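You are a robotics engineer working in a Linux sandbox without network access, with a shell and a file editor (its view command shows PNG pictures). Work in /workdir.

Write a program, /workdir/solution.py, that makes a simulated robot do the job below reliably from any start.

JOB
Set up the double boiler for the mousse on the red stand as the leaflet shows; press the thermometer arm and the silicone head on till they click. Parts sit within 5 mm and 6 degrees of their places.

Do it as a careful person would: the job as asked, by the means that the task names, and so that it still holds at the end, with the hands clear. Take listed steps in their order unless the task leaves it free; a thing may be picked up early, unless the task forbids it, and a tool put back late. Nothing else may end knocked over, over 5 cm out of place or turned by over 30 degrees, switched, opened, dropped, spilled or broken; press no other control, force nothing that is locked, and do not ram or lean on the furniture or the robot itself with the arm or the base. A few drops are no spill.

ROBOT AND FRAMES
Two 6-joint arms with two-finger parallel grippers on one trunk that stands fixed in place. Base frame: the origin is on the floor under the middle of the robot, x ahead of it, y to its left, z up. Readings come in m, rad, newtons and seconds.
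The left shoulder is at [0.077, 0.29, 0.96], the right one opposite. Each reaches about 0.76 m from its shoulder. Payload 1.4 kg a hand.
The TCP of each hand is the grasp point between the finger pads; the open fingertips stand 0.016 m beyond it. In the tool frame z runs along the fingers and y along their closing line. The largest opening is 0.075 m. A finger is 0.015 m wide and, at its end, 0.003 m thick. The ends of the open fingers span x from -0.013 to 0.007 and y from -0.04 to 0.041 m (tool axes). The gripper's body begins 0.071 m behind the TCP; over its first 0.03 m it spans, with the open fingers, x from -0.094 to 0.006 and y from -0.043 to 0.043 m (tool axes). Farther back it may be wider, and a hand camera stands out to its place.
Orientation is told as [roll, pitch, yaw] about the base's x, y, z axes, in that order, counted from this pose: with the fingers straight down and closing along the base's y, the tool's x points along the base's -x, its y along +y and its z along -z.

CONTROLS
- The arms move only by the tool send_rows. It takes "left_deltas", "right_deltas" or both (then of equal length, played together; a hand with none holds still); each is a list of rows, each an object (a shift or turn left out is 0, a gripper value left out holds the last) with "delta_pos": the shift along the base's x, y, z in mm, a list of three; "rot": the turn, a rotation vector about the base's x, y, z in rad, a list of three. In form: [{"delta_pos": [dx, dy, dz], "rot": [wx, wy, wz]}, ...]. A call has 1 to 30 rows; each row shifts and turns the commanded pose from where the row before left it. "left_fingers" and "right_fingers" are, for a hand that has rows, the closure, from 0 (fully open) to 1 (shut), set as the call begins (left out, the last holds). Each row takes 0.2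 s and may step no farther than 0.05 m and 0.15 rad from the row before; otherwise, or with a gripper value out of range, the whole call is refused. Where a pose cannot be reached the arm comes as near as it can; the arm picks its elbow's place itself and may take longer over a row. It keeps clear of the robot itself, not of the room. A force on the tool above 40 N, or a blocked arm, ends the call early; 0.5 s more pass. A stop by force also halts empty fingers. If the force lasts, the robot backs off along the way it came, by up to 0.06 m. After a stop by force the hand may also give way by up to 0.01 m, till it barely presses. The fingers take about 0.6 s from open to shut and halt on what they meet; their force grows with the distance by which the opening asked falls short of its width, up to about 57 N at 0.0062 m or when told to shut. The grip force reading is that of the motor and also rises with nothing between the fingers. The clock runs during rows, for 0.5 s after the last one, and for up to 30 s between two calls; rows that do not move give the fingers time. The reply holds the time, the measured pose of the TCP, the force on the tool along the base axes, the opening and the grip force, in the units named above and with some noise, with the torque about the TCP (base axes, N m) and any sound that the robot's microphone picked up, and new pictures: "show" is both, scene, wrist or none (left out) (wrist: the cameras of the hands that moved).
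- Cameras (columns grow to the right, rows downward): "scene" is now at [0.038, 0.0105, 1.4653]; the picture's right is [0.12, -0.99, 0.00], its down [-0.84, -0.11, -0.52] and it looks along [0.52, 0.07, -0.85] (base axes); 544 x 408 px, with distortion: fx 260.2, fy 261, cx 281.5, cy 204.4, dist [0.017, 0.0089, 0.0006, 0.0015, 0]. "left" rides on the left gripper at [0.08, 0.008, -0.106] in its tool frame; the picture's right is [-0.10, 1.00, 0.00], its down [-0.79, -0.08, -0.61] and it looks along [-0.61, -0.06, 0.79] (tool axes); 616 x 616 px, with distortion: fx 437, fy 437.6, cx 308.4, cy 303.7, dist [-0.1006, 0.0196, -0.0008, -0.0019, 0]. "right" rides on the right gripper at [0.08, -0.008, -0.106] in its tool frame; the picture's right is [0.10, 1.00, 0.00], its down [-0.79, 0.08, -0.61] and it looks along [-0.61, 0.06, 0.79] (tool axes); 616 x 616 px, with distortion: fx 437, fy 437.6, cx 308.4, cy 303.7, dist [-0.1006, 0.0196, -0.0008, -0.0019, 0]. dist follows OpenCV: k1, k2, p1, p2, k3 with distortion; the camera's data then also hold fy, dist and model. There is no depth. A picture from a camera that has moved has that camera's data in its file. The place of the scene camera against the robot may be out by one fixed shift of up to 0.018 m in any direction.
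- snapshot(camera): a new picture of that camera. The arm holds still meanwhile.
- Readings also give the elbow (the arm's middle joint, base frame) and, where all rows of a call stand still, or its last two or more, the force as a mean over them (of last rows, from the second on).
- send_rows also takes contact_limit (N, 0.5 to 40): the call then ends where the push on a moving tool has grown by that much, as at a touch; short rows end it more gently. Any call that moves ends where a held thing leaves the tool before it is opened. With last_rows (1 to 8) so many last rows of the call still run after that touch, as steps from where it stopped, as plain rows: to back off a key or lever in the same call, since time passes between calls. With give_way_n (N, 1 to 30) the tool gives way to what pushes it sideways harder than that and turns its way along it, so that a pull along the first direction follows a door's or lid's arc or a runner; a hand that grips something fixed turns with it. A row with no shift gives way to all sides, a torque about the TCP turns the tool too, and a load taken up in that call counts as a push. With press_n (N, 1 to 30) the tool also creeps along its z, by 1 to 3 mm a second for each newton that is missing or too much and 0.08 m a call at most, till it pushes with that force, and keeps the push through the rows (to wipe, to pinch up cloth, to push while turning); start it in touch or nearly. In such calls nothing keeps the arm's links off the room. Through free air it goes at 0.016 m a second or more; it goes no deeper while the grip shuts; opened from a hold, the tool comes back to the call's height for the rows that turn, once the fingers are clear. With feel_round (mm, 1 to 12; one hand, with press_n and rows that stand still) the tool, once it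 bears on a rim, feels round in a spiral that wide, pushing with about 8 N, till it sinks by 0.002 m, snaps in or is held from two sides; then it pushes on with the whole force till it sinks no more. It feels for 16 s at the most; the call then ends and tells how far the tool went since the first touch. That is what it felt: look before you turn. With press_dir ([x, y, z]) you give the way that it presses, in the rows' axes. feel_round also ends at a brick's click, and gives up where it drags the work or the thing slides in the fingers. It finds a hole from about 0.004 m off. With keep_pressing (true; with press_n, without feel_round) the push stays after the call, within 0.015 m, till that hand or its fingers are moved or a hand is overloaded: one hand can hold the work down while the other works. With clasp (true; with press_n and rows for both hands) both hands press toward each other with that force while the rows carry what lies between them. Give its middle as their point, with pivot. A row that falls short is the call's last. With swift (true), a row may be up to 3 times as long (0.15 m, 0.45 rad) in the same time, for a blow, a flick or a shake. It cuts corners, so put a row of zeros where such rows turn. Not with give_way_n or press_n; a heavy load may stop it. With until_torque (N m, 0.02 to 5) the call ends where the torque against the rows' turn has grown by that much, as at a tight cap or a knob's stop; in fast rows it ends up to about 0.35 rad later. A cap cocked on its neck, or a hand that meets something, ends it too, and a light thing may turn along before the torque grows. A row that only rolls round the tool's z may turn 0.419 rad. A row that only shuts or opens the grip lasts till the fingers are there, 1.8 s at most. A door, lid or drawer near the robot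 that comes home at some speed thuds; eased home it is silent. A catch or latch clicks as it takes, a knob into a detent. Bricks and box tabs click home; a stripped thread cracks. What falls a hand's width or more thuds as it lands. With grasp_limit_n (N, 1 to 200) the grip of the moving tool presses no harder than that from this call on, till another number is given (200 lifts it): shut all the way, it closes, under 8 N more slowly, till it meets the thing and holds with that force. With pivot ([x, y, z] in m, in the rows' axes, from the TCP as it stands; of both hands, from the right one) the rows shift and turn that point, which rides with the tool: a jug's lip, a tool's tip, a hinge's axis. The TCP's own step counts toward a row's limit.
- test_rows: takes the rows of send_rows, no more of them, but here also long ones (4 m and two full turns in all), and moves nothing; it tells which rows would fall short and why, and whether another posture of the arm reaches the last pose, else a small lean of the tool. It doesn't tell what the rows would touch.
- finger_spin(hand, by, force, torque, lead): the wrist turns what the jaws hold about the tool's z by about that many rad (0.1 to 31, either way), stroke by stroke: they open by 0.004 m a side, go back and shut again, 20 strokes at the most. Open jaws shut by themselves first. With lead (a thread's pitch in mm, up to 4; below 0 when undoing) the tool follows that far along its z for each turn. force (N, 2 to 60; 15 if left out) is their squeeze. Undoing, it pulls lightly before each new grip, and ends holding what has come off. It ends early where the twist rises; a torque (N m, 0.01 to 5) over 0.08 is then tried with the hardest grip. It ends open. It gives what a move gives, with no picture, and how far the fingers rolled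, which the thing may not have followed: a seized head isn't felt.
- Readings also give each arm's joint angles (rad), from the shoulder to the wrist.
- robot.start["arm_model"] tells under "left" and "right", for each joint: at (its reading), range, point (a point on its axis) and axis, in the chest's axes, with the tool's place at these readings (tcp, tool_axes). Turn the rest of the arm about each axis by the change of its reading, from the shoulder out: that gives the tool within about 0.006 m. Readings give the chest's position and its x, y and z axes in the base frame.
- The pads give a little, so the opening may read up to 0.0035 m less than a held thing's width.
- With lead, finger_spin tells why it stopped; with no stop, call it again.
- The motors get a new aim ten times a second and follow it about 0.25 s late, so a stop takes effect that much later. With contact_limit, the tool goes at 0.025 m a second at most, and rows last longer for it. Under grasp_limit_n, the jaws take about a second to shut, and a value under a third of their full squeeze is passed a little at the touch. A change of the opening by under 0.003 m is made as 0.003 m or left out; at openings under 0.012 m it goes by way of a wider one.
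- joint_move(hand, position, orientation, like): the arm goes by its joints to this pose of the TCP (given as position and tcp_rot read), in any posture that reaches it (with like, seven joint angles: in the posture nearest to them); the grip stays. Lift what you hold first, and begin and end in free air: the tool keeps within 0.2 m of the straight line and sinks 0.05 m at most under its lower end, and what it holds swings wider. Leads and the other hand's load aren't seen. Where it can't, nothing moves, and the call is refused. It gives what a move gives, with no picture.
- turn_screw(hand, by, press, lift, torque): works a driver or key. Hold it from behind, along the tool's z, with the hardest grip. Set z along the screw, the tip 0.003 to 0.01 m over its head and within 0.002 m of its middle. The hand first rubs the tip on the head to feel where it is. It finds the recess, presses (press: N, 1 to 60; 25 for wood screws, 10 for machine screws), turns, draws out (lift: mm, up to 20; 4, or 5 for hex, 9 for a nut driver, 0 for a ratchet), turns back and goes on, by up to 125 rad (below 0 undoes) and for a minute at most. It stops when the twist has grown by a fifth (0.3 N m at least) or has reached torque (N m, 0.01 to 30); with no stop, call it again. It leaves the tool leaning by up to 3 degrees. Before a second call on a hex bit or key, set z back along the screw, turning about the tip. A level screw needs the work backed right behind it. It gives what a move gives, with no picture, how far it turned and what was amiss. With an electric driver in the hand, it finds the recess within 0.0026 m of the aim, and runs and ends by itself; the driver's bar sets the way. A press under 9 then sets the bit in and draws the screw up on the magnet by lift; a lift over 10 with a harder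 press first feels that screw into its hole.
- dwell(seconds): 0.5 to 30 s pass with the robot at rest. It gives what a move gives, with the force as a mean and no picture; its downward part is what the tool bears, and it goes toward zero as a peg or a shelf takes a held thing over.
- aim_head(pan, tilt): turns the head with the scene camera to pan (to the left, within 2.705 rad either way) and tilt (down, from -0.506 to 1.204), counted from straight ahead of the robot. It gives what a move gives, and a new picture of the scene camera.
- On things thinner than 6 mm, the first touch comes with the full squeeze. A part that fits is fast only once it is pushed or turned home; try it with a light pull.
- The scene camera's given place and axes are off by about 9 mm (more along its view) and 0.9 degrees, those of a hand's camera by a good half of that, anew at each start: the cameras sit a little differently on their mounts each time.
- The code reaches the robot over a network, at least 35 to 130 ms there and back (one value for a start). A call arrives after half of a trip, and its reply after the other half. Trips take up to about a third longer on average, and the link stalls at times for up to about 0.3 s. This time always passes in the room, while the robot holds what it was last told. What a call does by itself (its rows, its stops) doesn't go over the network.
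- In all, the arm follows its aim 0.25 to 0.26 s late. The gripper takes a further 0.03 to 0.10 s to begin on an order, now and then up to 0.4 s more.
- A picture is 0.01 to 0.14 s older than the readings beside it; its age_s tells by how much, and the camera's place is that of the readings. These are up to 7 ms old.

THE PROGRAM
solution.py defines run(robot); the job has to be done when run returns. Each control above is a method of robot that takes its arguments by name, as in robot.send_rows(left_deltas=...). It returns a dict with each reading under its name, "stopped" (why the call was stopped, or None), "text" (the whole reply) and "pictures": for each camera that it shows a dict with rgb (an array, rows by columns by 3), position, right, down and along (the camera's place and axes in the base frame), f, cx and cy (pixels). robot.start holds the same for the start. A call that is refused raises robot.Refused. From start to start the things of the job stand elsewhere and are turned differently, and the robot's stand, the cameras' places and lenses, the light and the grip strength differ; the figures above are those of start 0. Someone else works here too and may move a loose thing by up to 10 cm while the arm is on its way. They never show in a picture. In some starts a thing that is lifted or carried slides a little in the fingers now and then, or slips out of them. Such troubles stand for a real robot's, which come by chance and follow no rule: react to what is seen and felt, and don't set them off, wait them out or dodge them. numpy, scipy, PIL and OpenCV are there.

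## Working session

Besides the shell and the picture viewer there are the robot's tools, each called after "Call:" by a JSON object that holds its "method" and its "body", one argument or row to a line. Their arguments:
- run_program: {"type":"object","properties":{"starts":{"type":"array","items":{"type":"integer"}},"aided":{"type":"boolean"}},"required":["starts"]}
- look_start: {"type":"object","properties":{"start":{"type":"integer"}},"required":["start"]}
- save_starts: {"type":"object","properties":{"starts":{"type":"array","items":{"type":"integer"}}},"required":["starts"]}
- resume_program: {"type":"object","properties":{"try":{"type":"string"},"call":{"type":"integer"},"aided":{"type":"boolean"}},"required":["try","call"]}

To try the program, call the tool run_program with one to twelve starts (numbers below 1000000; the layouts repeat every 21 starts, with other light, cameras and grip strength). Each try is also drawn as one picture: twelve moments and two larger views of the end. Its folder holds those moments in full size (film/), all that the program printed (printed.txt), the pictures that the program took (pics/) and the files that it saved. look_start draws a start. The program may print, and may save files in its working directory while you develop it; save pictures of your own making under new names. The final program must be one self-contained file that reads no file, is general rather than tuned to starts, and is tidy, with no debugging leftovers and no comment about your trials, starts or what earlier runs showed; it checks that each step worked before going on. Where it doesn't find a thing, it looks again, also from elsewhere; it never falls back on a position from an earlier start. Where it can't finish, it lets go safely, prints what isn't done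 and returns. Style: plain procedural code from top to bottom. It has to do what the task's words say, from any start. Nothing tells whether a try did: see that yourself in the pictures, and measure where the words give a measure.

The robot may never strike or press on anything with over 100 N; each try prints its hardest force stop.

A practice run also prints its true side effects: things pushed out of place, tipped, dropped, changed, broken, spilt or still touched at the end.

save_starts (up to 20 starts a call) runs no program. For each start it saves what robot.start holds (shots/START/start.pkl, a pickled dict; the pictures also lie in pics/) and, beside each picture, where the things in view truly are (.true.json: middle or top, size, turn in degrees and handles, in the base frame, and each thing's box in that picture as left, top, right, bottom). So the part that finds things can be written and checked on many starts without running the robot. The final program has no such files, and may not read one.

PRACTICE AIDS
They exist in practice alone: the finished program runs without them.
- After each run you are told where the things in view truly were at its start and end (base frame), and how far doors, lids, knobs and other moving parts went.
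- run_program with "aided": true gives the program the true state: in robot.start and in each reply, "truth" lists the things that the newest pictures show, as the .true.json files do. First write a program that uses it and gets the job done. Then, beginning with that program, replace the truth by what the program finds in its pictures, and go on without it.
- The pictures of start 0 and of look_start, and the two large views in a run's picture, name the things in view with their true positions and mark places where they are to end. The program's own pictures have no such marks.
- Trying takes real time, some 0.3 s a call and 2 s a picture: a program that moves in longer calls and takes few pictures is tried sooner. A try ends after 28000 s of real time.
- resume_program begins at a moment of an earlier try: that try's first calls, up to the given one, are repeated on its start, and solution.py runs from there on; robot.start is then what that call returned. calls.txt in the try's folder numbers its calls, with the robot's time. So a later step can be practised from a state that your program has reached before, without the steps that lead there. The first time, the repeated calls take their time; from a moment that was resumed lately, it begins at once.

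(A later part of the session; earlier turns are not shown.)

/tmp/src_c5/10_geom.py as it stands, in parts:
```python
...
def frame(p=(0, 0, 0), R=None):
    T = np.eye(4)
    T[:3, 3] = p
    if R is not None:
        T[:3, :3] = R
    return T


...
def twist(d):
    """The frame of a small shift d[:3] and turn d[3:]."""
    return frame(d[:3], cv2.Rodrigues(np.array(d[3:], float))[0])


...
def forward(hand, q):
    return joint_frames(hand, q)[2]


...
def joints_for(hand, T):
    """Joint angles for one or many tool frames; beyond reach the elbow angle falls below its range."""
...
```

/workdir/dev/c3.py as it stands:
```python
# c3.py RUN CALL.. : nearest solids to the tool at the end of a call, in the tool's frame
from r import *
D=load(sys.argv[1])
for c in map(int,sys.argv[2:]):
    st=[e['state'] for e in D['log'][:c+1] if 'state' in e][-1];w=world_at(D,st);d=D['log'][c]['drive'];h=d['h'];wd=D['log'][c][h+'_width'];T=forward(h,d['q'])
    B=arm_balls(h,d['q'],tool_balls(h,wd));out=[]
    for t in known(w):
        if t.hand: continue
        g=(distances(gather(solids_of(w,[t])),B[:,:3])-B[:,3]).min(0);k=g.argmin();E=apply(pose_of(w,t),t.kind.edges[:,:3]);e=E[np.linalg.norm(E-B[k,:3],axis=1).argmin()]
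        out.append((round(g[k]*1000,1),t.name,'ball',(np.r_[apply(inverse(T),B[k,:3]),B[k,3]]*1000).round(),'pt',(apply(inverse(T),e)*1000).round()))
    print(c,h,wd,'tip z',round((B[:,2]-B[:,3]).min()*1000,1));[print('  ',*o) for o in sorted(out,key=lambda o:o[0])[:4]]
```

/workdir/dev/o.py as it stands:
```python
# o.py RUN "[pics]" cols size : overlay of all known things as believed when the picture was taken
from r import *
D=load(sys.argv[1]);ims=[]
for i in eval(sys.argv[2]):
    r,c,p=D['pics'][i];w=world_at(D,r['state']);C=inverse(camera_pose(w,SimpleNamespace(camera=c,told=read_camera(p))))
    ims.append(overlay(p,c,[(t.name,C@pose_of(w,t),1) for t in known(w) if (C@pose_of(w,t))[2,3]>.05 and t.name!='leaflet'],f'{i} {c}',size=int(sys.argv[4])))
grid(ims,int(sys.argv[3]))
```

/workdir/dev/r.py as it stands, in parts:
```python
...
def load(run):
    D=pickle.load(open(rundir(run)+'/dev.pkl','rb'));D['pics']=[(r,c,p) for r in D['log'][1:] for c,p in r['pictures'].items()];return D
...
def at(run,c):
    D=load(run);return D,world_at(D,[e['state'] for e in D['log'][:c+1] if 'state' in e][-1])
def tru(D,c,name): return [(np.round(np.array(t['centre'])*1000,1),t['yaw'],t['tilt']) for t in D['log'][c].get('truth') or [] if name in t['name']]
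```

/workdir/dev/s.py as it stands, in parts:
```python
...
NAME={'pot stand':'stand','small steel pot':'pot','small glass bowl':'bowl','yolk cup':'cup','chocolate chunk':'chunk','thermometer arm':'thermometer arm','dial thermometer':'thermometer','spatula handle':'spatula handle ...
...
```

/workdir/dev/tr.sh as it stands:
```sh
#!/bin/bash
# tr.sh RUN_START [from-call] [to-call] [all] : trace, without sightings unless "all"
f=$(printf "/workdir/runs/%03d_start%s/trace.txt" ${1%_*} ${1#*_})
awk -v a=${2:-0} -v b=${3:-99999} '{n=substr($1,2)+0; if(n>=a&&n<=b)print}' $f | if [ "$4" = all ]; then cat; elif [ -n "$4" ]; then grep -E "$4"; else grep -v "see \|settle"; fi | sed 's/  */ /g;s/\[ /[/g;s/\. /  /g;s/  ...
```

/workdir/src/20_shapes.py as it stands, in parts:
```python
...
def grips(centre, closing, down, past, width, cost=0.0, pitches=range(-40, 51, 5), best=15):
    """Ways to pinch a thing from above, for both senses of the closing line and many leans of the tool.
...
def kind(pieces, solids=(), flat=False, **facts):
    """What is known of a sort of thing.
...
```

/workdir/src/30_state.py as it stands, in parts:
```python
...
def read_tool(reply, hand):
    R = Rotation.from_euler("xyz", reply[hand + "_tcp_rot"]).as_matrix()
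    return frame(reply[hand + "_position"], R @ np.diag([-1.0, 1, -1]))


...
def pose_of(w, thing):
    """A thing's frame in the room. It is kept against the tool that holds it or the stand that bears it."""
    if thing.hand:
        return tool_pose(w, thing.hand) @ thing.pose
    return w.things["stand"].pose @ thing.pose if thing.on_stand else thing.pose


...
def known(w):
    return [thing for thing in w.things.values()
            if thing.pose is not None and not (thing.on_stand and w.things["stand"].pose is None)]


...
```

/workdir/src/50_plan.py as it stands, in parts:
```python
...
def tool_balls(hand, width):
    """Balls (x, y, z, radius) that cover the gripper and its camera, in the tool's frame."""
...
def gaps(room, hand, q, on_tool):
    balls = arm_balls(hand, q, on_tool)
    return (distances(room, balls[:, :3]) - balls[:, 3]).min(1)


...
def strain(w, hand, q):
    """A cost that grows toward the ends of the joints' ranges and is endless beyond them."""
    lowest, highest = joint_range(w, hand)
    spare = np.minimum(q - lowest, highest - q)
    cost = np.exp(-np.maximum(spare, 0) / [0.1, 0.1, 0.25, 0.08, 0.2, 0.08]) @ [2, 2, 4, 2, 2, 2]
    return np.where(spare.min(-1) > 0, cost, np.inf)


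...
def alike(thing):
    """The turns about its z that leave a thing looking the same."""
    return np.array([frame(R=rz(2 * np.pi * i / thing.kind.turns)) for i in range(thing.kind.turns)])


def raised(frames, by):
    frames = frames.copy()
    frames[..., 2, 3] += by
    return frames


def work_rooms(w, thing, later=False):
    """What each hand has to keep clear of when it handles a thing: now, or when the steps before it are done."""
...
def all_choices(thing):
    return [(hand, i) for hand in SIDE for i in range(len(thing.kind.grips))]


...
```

View /workdir/dev/v.jpg

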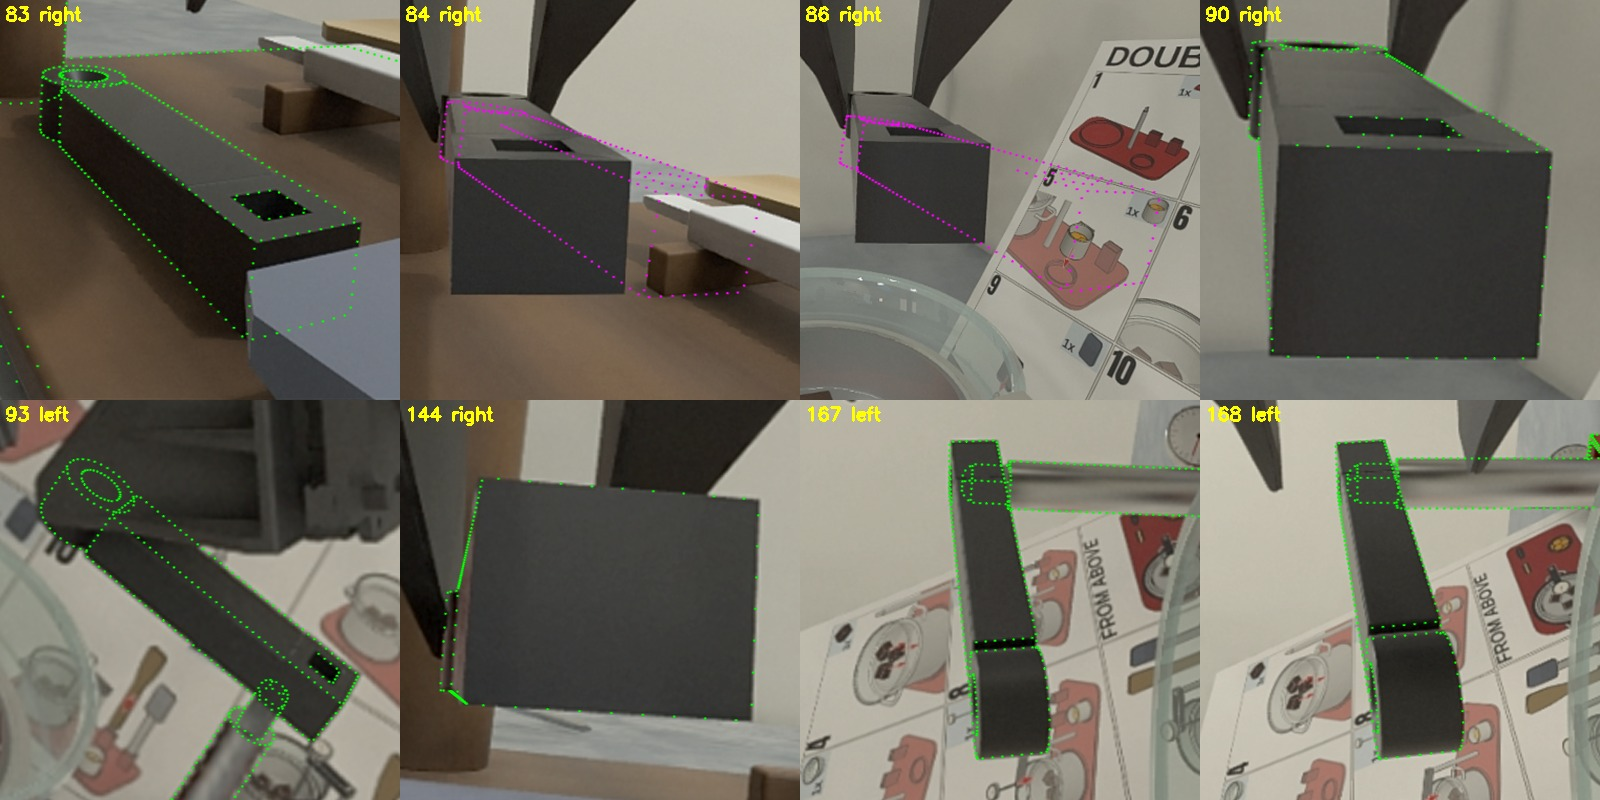

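```bash
cd /workdir/dev && W=150 ./tr.sh 22_33 290 345 "MOVE|settle|sink| th m|REPLY|SETB|fingers|AGAIN" | head -30; python3 - <<'E'
from r import *
D=load('22_33')
for c in range(300,325):
    e=D['log'][c];d=e.get('drive')
    if d: print(c,e['call'][0],np.round(np.array(e['right_position'])*1000),e['right_contact_force'],d['h'],d['n'],(forward(d['h'],d['goal'])[:3,3]*1000).round(),((d['goal']-d['q'])*1000).round())
E
```

```text
[292 p106] settle True n8 [-1 0.6 -2.1] bias [-2.5 0.8 0.1 -0.6 -3.3 -1.7]
[296 p108] settle True n3 [-0.7 -0.4 -0.8] bias [-2.6 -10.5 6.7 -6.5 -3.4 -4 ]
[299 p110] sink to 3 push 3: [-2 0.5 -1.7 0.9 0.5 0.1] F [4.3, 0.7, 5.7]
[301 p110] sink to 0 push 3: [-2.6 0.4 -2.8 0.8 0.7 0.1] F [-3.6, -1.2, 2.8]
[302 p110] REPLY None ['heard: snap']
[304 p110] fingers right 24 -> 24.2 0.2
[306 p112] MOVE th right gap -3 grip [0 0 109.] from [628 -392 747.] q [11 84 39 10 133 -47.]
[311 p114] settle True n0 [-1 0.4 1.3] bias [-4 3 -15 6 5 -3.8]
[316 p114] settle True n4 [1.5 2 1.5] bias [-5.9 6.2 -17.6 8.2 5 -3.1]
[317 p114] fingers right 0 -> 0.0 41.6
[319 p114] fingers right 45 -> 44.2 0.1
[320 p114] SETBACK the fingers did not get hold of the th
[321 p114] AGAIN th
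[327 p117] AGAIN done th [24.9 -57.5 5.4] 
[327 p117] MOVE th right gap 10 grip [0 0 25.] from [641 -425 753.] STOP [383 -267 741.] q [-10 71 45 32 87 -24.]
[331 p119] settle True n0 [-0.1 -1.1 -1.2] bias [0.6 -1.1 -4.9 -1.6 -1.4 -0.8]
[334 p119] settle True n2 [0.4 -0.5 0.5] bias [1.5 10.3 -23.2 14.9 1.6 0.1]
[335 p119] fingers right 0 -> 2.6 33.2
[343 p122] settle True n3 [1.2 -1 0.4] bias [0.3 -2.6 -8.7 -1.3 -2.3 0.9]
[345 p122] sink to 0 push 1.5: [3.4 3.1 4.3 -0 0.9 -0.4] F [-2.5, 0.0, 8.6]
300 send_rows [587. -41. 914.] [-3.4, -0.7, 0.6] right 1 [578. -55. 909.] [  2.   6. -27.  14.  20.   0.]
301 send_rows [587. -42. 912.] [-3.6, -1.2, 2.8] right 3 [578. -55. 909.] [  2.   6. -31.  17.  17.   0.]
302 send_rows [587. -42. 913.] [-4.5, 0.0, -1.7] right 12 [578. -55. 909.] [  2.   9. -31.  16.  10.  -3.]
303 send_rows [588. -43. 914.] [3.3, 0.9, -0.1] right 2 [575. -55. 906.] [ 0. -2. 14. -6.  0.  0.]
305 send_rows [588. -61. 963.] [-8.8, -0.1, -1.2] right 13 [576. -72. 956.] [  3.  33. -58.  43.   3.  -0.]
307 send_rows [590. -61. 965.] [-8.2, -1.4, -1.0] left 22 [ 360.  310. 1060.] [ -1.  13.  -5. -10.  -2.  -5.]
308 send_rows [ 682. -270.  797.] [1.8, 0.1, -0.3] right 27 [ 674. -292.  789.] [-3. -1. -9. -3. 22. -8.]
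310 send_rows [ 684. -279.  796.] [-9.2, -2.4, 2.1] right 2 [ 678. -295.  785.] [ -3.   9. -23.   9.  -1.   9.]
312 send_rows [ 709. -295.  786.] [-10.6, -1.6, 4.0] right 8 [ 699. -313.  768.] [-5.  9. -7.  6. -0.  2.]
313 send_rows [ 712. -297.  785.] [-11.4, -1.1, 3.5] right 2 [ 701. -315.  767.] [-4.  1.  7.  5.  3.  4.]
314 send_rows [ 713. -297.  785.] [7.6, 3.6, 0.9] right 2 [ 701. -315.  767.] [-4. -7. 23. -5.  2.  3.]
315 send_rows [ 713. -297.  787.] [5.8, 3.3, -2.5] right 2 [ 701. -315.  767.] [-3.  2.  5.  7.  0.  3.]
316 send_rows [ 712. -298.  784.] [-9.3, -0.4, 4.1] right 2 [ 701. -315.  767.] [-3. -0.  4.  4.  1.  1.]
318 send_rows [ 712. -306.  784.] [-3.0, 0.0, 1.8] right 2 [ 696. -321.  757.] [  1.   1.  35. -11.   0.   1.]
320 send_rows [ 678. -278.  809.] [5.3, 1.3, -2.1] right 12 [ 670. -292.  794.] [  6.   5. -14.  11.  -6.   8.]
321 send_rows [ 678. -285.  950.] [-1.7, 0.2, -2.9] right 12 [ 669. -296.  930.] [  6.  -5.  25. -16.   0.  -4.]
322 send_rows [ 614. -322.  922.] [6.1, 1.6, 0.0] right 9 [ 602. -331.  905.] [  2.   5.   4. -12.  -3.  -6.]
324 send_rows [ 549. -353. 1015.] [-1.3, 0.8, -3.3] right 8 [ 534. -362. 1000.] [ 1.  8.  4. -5.  7.  4.]
```

```bash
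cd /workdir/dev && grep REPLY ../runs/022_start33/trace.txt | cut -c1-120; python3 c3.py 22_33 316; python3 o.py 22_33 "[113,114,115,117]" 4 400
```

```text
[258 t594 p98] REPLY stopped in row 3 (right hand): the force on the tool passed its limit at 40 N (the readings are fro
[265 t605 p100] REPLY stopped in row 2 (right hand): the force on the tool passed its limit at 40 N (the readings are fr
[273 t619 p102] REPLY stopped in row 2 (right hand): the force on the tool passed its limit at 40 N (the readings are fr
[302 t660 p110] REPLY None ['heard: snap']
[451 t950 p157] REPLY None ['heard: snap']
316 right 0.0445 tip z 738.4
   -2.1 rest ball [ 3. 25.  2.  2.] pt [ 1. 24.  4.]
   1.3 leaflet ball [-84.  41. -48.   4.] pt [-78.  35. -31.]
   2.9 thermometer ball [-0. 24. 14.  2.] pt [-0. 20. 14.]
   26.4 stand ball [ -44.    0. -140.   37.] pt [ -46.   64. -139.]
```

View /workdir/dev/v.jpg

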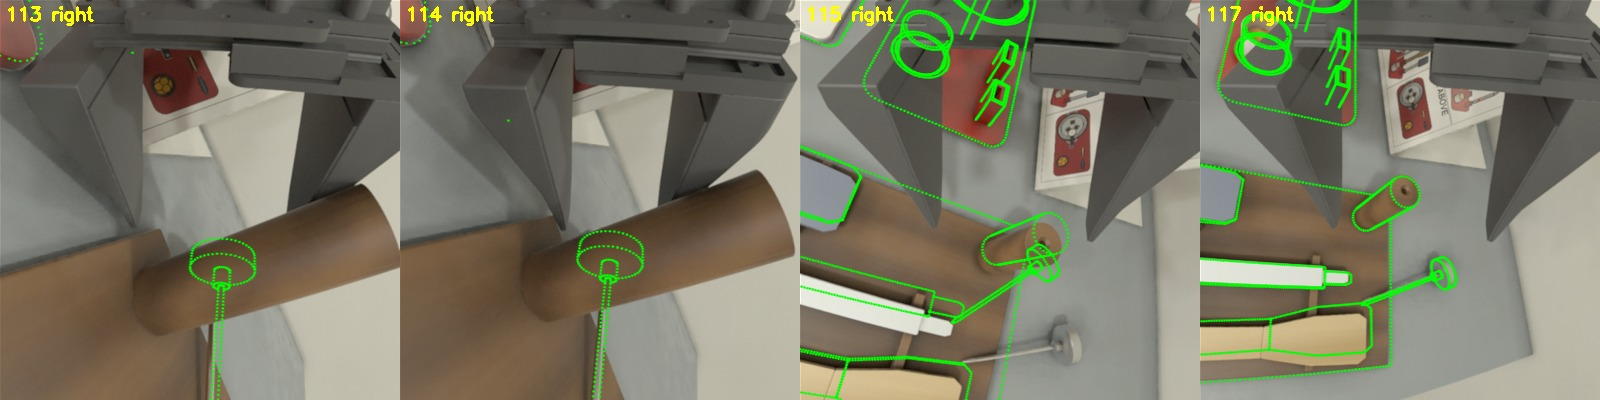

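```bash
cd /workdir/dev && W=150 ./tr.sh 22_33 215 292 "MOVE|settle|sink|REPLY|SETB|fingers|AGAIN" | cut -c1-130| head -30; python3 - <<'E'
from r import *
D=load('22_33');last=None
for c,e in enumerate(D['log']):
    t=tru(D,c,'dial')
    if t and (last is None or np.abs(t[0][0]-last).max()>2) and c<330: print(c,t);last=t[0][0]
    if t and 200<c<312: lc=c
print('last seen',lc)
for c in range(252,277):
    e=D['log'][c];d=e.get('drive')
    print(c,e['call'][0][:4],np.round(np.array(e['right_position'])*1000),e['right_contact_force'],d and (d['h'],d['n'],np.degrees(d['goal']).round(),((d['goal']-d['q'])*1000).round()) if d else round(np.degrees(e['right_joint angles'][3])))
E
```

```text
[215 p82] settle True n4 [0.9 0.3 0.7] bias [0.6 -6.2 0.6 -2 -1.6 -1.8]
[219 p84] sink to 0 push 3: [-0.9 0.2 -0.2 0.1 0.1 -0 ] F [-4.6, -1.8, 3.1]
[221 p84] fingers right 75 -> 74.9 0.0
[223 p86] MOVE th arm right gap 5 grip [0 1 7.] from [399 -132 746.] q [45 62 78 61 124 -49.]
[229 p88] settle True n1 [1.2 -0.8 -0.1] bias [4.6 -4.4 -2.2 0.6 -0.8 1.3]
[232 p88] settle True n2 [-0.4 0.2 -0.4] bias [1.7 -4.8 -1.6 3.6 0.5 1.8]
[233 p88] fingers right 0 -> 17.2 53.8
[245 p92] settle False n5 [3.8 0.6 25 ] bias [1.3 -13.5 10.4 -7.6 -1.3 2 ]
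[250 p94] settle False n3 [-2.1 -0.6 -10.2] bias [1.3 -13.5 10.4 -7.6 -1.3 2 ]
[258 p98] REPLY stopped in row 3 (right hand): the force on the tool passed its limit at 40 N (the readings are from after the sto
[260 p98] settle False n3 [-2.6 0.8 -29.8] bias [-0.1 -6.1 17.1 -4.3 -3.7 -2.2]
[265 p100] REPLY stopped in row 2 (right hand): the force on the tool passed its limit at 40 N (the readings are from after the st
[267 p100] settle False n5 [-0.8 3.6 -12.8] bias [-0.1 -6.1 17.1 -4.3 -3.7 -2.2]
[273 p102] REPLY stopped in row 2 (right hand): the force on the tool passed its limit at 40 N (the readings are from after the st
[282 p104] settle True n5 [0.4 0.3 2.5] bias [-2.5 0.8 0.1 -0.6 -3.3 -1.7]
[292 p106] settle True n8 [-1 0.6 -2.1] bias [-2.5 0.8 0.1 -0.6 -3.3 -1.7]
0 [(array([ 690., -344.,  755.]), 132.0, 84)]
317 [(array([ 719., -403.,  755.]), -47.0, 84)]
last seen 311
252 send [582. -42. 968.] [-9.3, -2.0, -1.8] ('right', 7, array([ 12.,  57.,  42.,  68.,  53., 112.]), array([  0.,   2.,  24., -16.,  -0.,   0.]))
253 send [581. -42. 968.] [-10.0, -2.0, -1.5] 40
254 send [581. -42. 968.] [-7.9, -1.4, -2.5] 40
255 send [587. -37. 964.] [-7.7, -1.6, -1.1] ('right', 4, array([ 12.,  66.,  25.,  79.,  54., 110.]), array([ -4.,  19.,  -5.,  26.,  -6., -12.]))
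256 send [580. -39. 925.] [-24.7, -4.7, -7.8] ('left', 17, array([ 41.,  22.,  87.,  23., 105.,  -6.]), array([-4., -4.,  1., -3., -3.,  0.]))
257 send [580. -38. 925.] [-26.2, -5.0, -8.4] 29
258 send [578. -39. 918.] [1.6, -0.2, -0.2] 29
259 join [579. -39. 919.] [8.1, 1.5, 1.4] 29
260 join [583. -39. 927.] [-2.3, 0.2, 0.6] ('right', 5, array([ 12.,  66.,  25.,  79.,  53., 112.]), array([ -4., -12., -86.,  65., -10.,  57.]))
261 send [582. -40. 927.] [-1.8, 0.2, 0.7] ('left', 15, array([ 33.,  15., 105.,   9.,  93.,  88.]), array([ 1., -2., -3.,  2.,  7.,  8.]))
262 send [582. -40. 927.] [-0.6, 0.0, 1.4] 29
263 send [583. -45. 936.] [7.9, 1.7, -0.1] ('right', 3, array([ 11.,  68.,  25.,  79.,  52., 111.]), array([ -2.,  20., -49.,  15.,   0.,   0.]))
264 send [586. -45. 936.] [-8.9, -1.2, -2.7] ('right', 2, array([ 11.,  68.,  25.,  79.,  52., 111.]), array([ -1.,  21., -57.,  37.,   2.,   1.]))
265 send [581. -44. 918.] [3.2, -0.2, -0.4] 29
266 join [584. -44. 924.] [7.5, 2.4, 0.4] 28
267 join [585. -43. 926.] [3.3, 0.8, 2.9] ('right', 2, array([ 11.,  68.,  25.,  79.,  52., 111.]), array([  4.,   4., -84.,  64.,  47.,   1.]))
268 send [582. -44. 926.] [-0.8, 0.7, 0.3] ('left', 17, array([ -2., -14., 102.,  57.,  89.,  -2.]), array([ 1., 15., -3., 16.,  3., -0.]))
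269 send [580. -48. 962.] [-1.1, 2.5, 0.1] ('right', 7, array([  8.,  72.,  25.,  89.,  27., 112.]), array([ -0.,  36., -64., 194.,  -3.,  -7.]))
270 send [580. -48. 962.] [-3.5, 2.1, -0.8] 28
271 send [580. -48. 962.] [-2.8, 2.4, -1.3] 28
272 send [587. -41. 964.] [-29.2, -4.8, -8.8] ('right', 6, array([ 11.,  66.,  25.,  79.,  51., 111.]), array([  0.,  42., -59.,  54.,   9.,   7.]))
273 send [579. -44. 924.] [7.0, 1.3, 0.8] 30
274 join [581. -44. 924.] [8.2, 2.0, -0.2] 30
275 join [582. -44. 930.] [-3.4, 0.6, -0.8] ('left', 27, array([  16.,   25.,   96.,   12.,   43., -103.]), array([  334.,   689.,   -83.,  -812.,  -785., -1745.]))
276 send [582. -44. 930.] [1.4, 0.3, -0.1] ('left', 25, array([  16.,   25.,   96.,   12.,   43., -103.]), array([ 5., -2., -4., -4., -7.,  4.]))
```

```bash
cd /workdir/dev && python3 - <<'E'
from r import *
D=load('22_33');h='right';T=read_tool(D['log'][0],h)
for c,e in enumerate(D['log'][1:293],1):
    n,k=e['call']
    for r in k.get(h+'_deltas',[]): T=frame(T[:3,3]+np.array(r['delta_pos'])/1000,twist([0,0,0,*r.get('rot',[0,0,0])])[:3,:3]@T[:3,:3])
    M=read_tool(e,h)
    if e['stopped']: T=M
    if 236<c<258 or 276<c<284: print(c,len(k.get(h+'_deltas',[])),round(e['t']),(T[:3,3]*1000).round(),(M[:3,3]*1000).round(),np.degrees(joints_for(h,T)).round(1),np.degrees(joints_for(h,M)).round(1))
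print(D['log'][0]['arm_model']['right'] if 0 else [(j['range']) for j in D['log'][0]['arm_model']['right']['joints']] if isinstance(D['log'][0]['arm_model']['right'],dict) and 'joints' in D['log'][0]['arm_model']['right'] else '')
E
```

```text
237 30 554 [ 553.  -54. 1043.] [ 555.  -59. 1038.] [ 12.6  53.8  27.4  80.8  53.5 107.3] [ 12.3  51.9  31.3  78.2  55.1 106.4]
238 5 556 [579. -37. 941.] [579. -43. 943.] [ 13.5  62.1  35.4  67.9  52.1 112.6] [ 13.2  62.7  32.9  70.6  53.4 112. ]
239 0 560 [579. -37. 941.] [581. -42. 944.] [ 13.5  62.1  35.4  67.9  52.1 112.6] [ 13.2  62.6  32.9  69.7  53.3 112.1]
240 1 560 [579. -37. 941.] [581. -42. 944.] [ 13.5  62.1  35.4  67.9  52.1 112.6] [ 13.2  62.6  33.1  69.6  53.3 112.1]
241 3 562 [585. -42. 933.] [587. -43. 939.] [ 13.5  65.3  29.4  71.   55.1 111.4] [ 13.2  65.5  28.3  71.4  54.3 111.9]
242 2 563 [588. -40. 943.] [588. -42. 935.] [ 13.5  63.2  32.   68.2  54.6 111.7] [ 13.2  65.6  28.8  70.7  54.3 112. ]
243 2 564 [587. -39. 943.] [589. -42. 928.] [ 13.5  63.   32.7  67.9  54.1 111.6] [ 13.3  66.   29.7  69.5  54.4 112. ]
244 2 565 [578. -40. 945.] [584. -43. 929.] [ 13.4  62.6  32.9  70.5  53.2 111.4] [ 13.2  65.2  30.8  70.3  54.2 112. ]
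245 2 566 [586. -40. 957.] [589. -42. 960.] [ 13.4  62.5  30.5  69.8  54.3 111.4] [ 13.2  63.4  28.2  70.9  54.2 111.8]
246 0 570 [586. -40. 957.] [588. -42. 962.] [ 13.4  62.5  30.5  69.8  54.3 111.4] [ 13.2  63.1  28.1  71.3  54.3 111.9]
247 1 571 [586. -40. 957.] [588. -42. 962.] [ 13.4  62.5  30.5  69.8  54.3 111.4] [ 13.2  63.2  27.9  71.3  54.3 111.9]
248 5 573 [584. -36. 948.] [585. -41. 932.] [ 14.   54.4  49.2  55.1  54.5 115.5] [ 13.6  56.7  47.5  56.8  54.8 115.2]
249 3 575 [577. -38. 953.] [584. -41. 940.] [ 13.8  54.1  48.3  57.9  53.7 114. ] [ 13.6  56.2  46.8  57.6  54.7 114.5]
250 3 576 [582. -37. 938.] [582. -41. 927.] [ 13.9  55.2  49.6  55.2  54.1 114.8] [ 13.6  56.2  49.7  55.4  54.5 114.6]
251 0 582 [582. -37. 938.] [582. -41. 927.] [ 13.9  55.2  49.6  55.2  54.1 114.8] [ 13.6  56.2  49.8  55.4  54.5 114.6]
252 7 584 [579. -40. 962.] [582. -42. 968.] [ 13.7  56.7  40.7  64.5  54.2 114.6] [ 13.5  56.5  39.9  64.6  54.5 114.5]
253 1 584 [579. -40. 962.] [581. -42. 968.] [ 13.7  56.7  40.7  64.5  54.2 114.6] [ 13.5  56.5  39.7  65.2  54.4 114.5]
254 0 586 [579. -40. 962.] [581. -42. 968.] [ 13.7  56.7  40.7  64.5  54.2 114.6] [ 13.5  56.6  39.6  65.3  54.4 114.5]
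255 4 587 [581. -38. 950.] [587. -37. 964.] [ 14.1  65.7  24.3  75.3  55.9 111.5] [ 14.   64.4  24.5  73.5  55.6 112.6]
256 0 592 [581. -38. 950.] [580. -39. 925.] [ 14.1  65.7  24.3  75.3  55.9 111.5] [ 14.1  66.   29.1  72.   56.2 111.2]
257 1 592 [581. -38. 950.] [580. -38. 925.] [ 14.1  65.7  24.3  75.3  55.9 111.5] [ 14.1  66.   29.1  72.   56.2 111.3]
277 1 627 [579. -44. 924.] [582. -44. 930.] [ 12.9  66.4  29.9  72.6  52.5 112.6] [ 12.9  65.9  29.9  72.   52.4 112.6]
278 3 629 [585. -40. 933.] [580. -40. 918.] [ 13.8  57.7  45.1  58.9  55.1 115.2] [ 13.7  60.2  43.3  61.7  54.4 114.5]
279 4 631 [590. -45. 946.] [588. -42. 928.] [ 12.9  56.8  45.   58.4  53.6 115.2] [ 13.3  59.   43.8  59.4  54.5 114.8]
280 3 632 [582. -46. 957.] [582. -44. 935.] [ 12.8  56.3  43.2  62.2  53.1 114.1] [ 13.2  58.7  42.4  62.7  54.4 114.6]
281 2 633 [586. -44. 950.] [584. -44. 934.] [ 13.   56.   45.7  58.4  53.4 114.5] [ 13.2  57.3  45.7  59.2  54.5 114.7]
282 2 634 [586. -43. 929.] [587. -43. 938.] [ 13.   60.   42.2  61.3  53.1 114.4] [ 13.2  58.4  43.1  60.5  54.2 114.5]
283 0 636 [586. -43. 929.] [587. -43. 938.] [ 13.   60.   42.2  61.3  53.1 114.4] [ 13.2  58.4  43.1  60.5  54.2 114.5]
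```

```bash
cd /workdir/dev && cat > p2.py <<'E'
# p2.py RUN CALL NAME: best gap per grip station, and what limits it
from r import *
D,w=at(sys.argv[1],int(sys.argv[2]));t=w.things[sys.argv[3]];rooms=work_rooms(w,t)[0];P=pose_of(w,t)@alike(t)
names=[u.name for u in known(w) if u is not t for _ in u.kind.solids]+['table']+['room']*200
print(P[0][:3,3]*1000,P[0][:3,2]);best={}
for h,i in all_choices(t):
    g=t.kind.grips[i];T=P@g.tool;q=joints_for(h,T);c=np.maximum(strain(w,h,q),strain(w,h,joints_for(h,raised(T,.015))))
    for k in np.flatnonzero(np.isfinite(c)):
        G=gaps(rooms[h],h,q[k],tool_balls(h,g.width+.008));key=(h,tuple((g.centre*1000).round().tolist()))
        cost=c[k]+10*np.exp(-G.min()/.004)+6*T[k,2,1]**2
        if key not in best or cost<best[key][0]: best[key]=(round(cost,1),round(G.min()*1000,1),names[G.argmin()],np.degrees(q[k]).round())
for k,v in best.items(): print(k,*v)
E
python3 p2.py 22_33 306 thermometer; python3 o.py 22_33 "[14,15,16,17]" 4 400
```

```text
[ 628.22 -392.12  747.31] [0.75 0.65 0.14]
('right', (0.0, 0.0, 109.0)) 25.9 -2.8 rest [ 11.  84.  39.  10. 133. -47.]
('right', (0.0, 0.0, 25.0)) 23.2 -2.9 spatula handle [-12.  76.  34.  49.  64. -48.]
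('right', (0.0, 0.0, 85.0)) 124.6 -9.9 rest [ 12.  88.  37.   6. 147. -48.]
```

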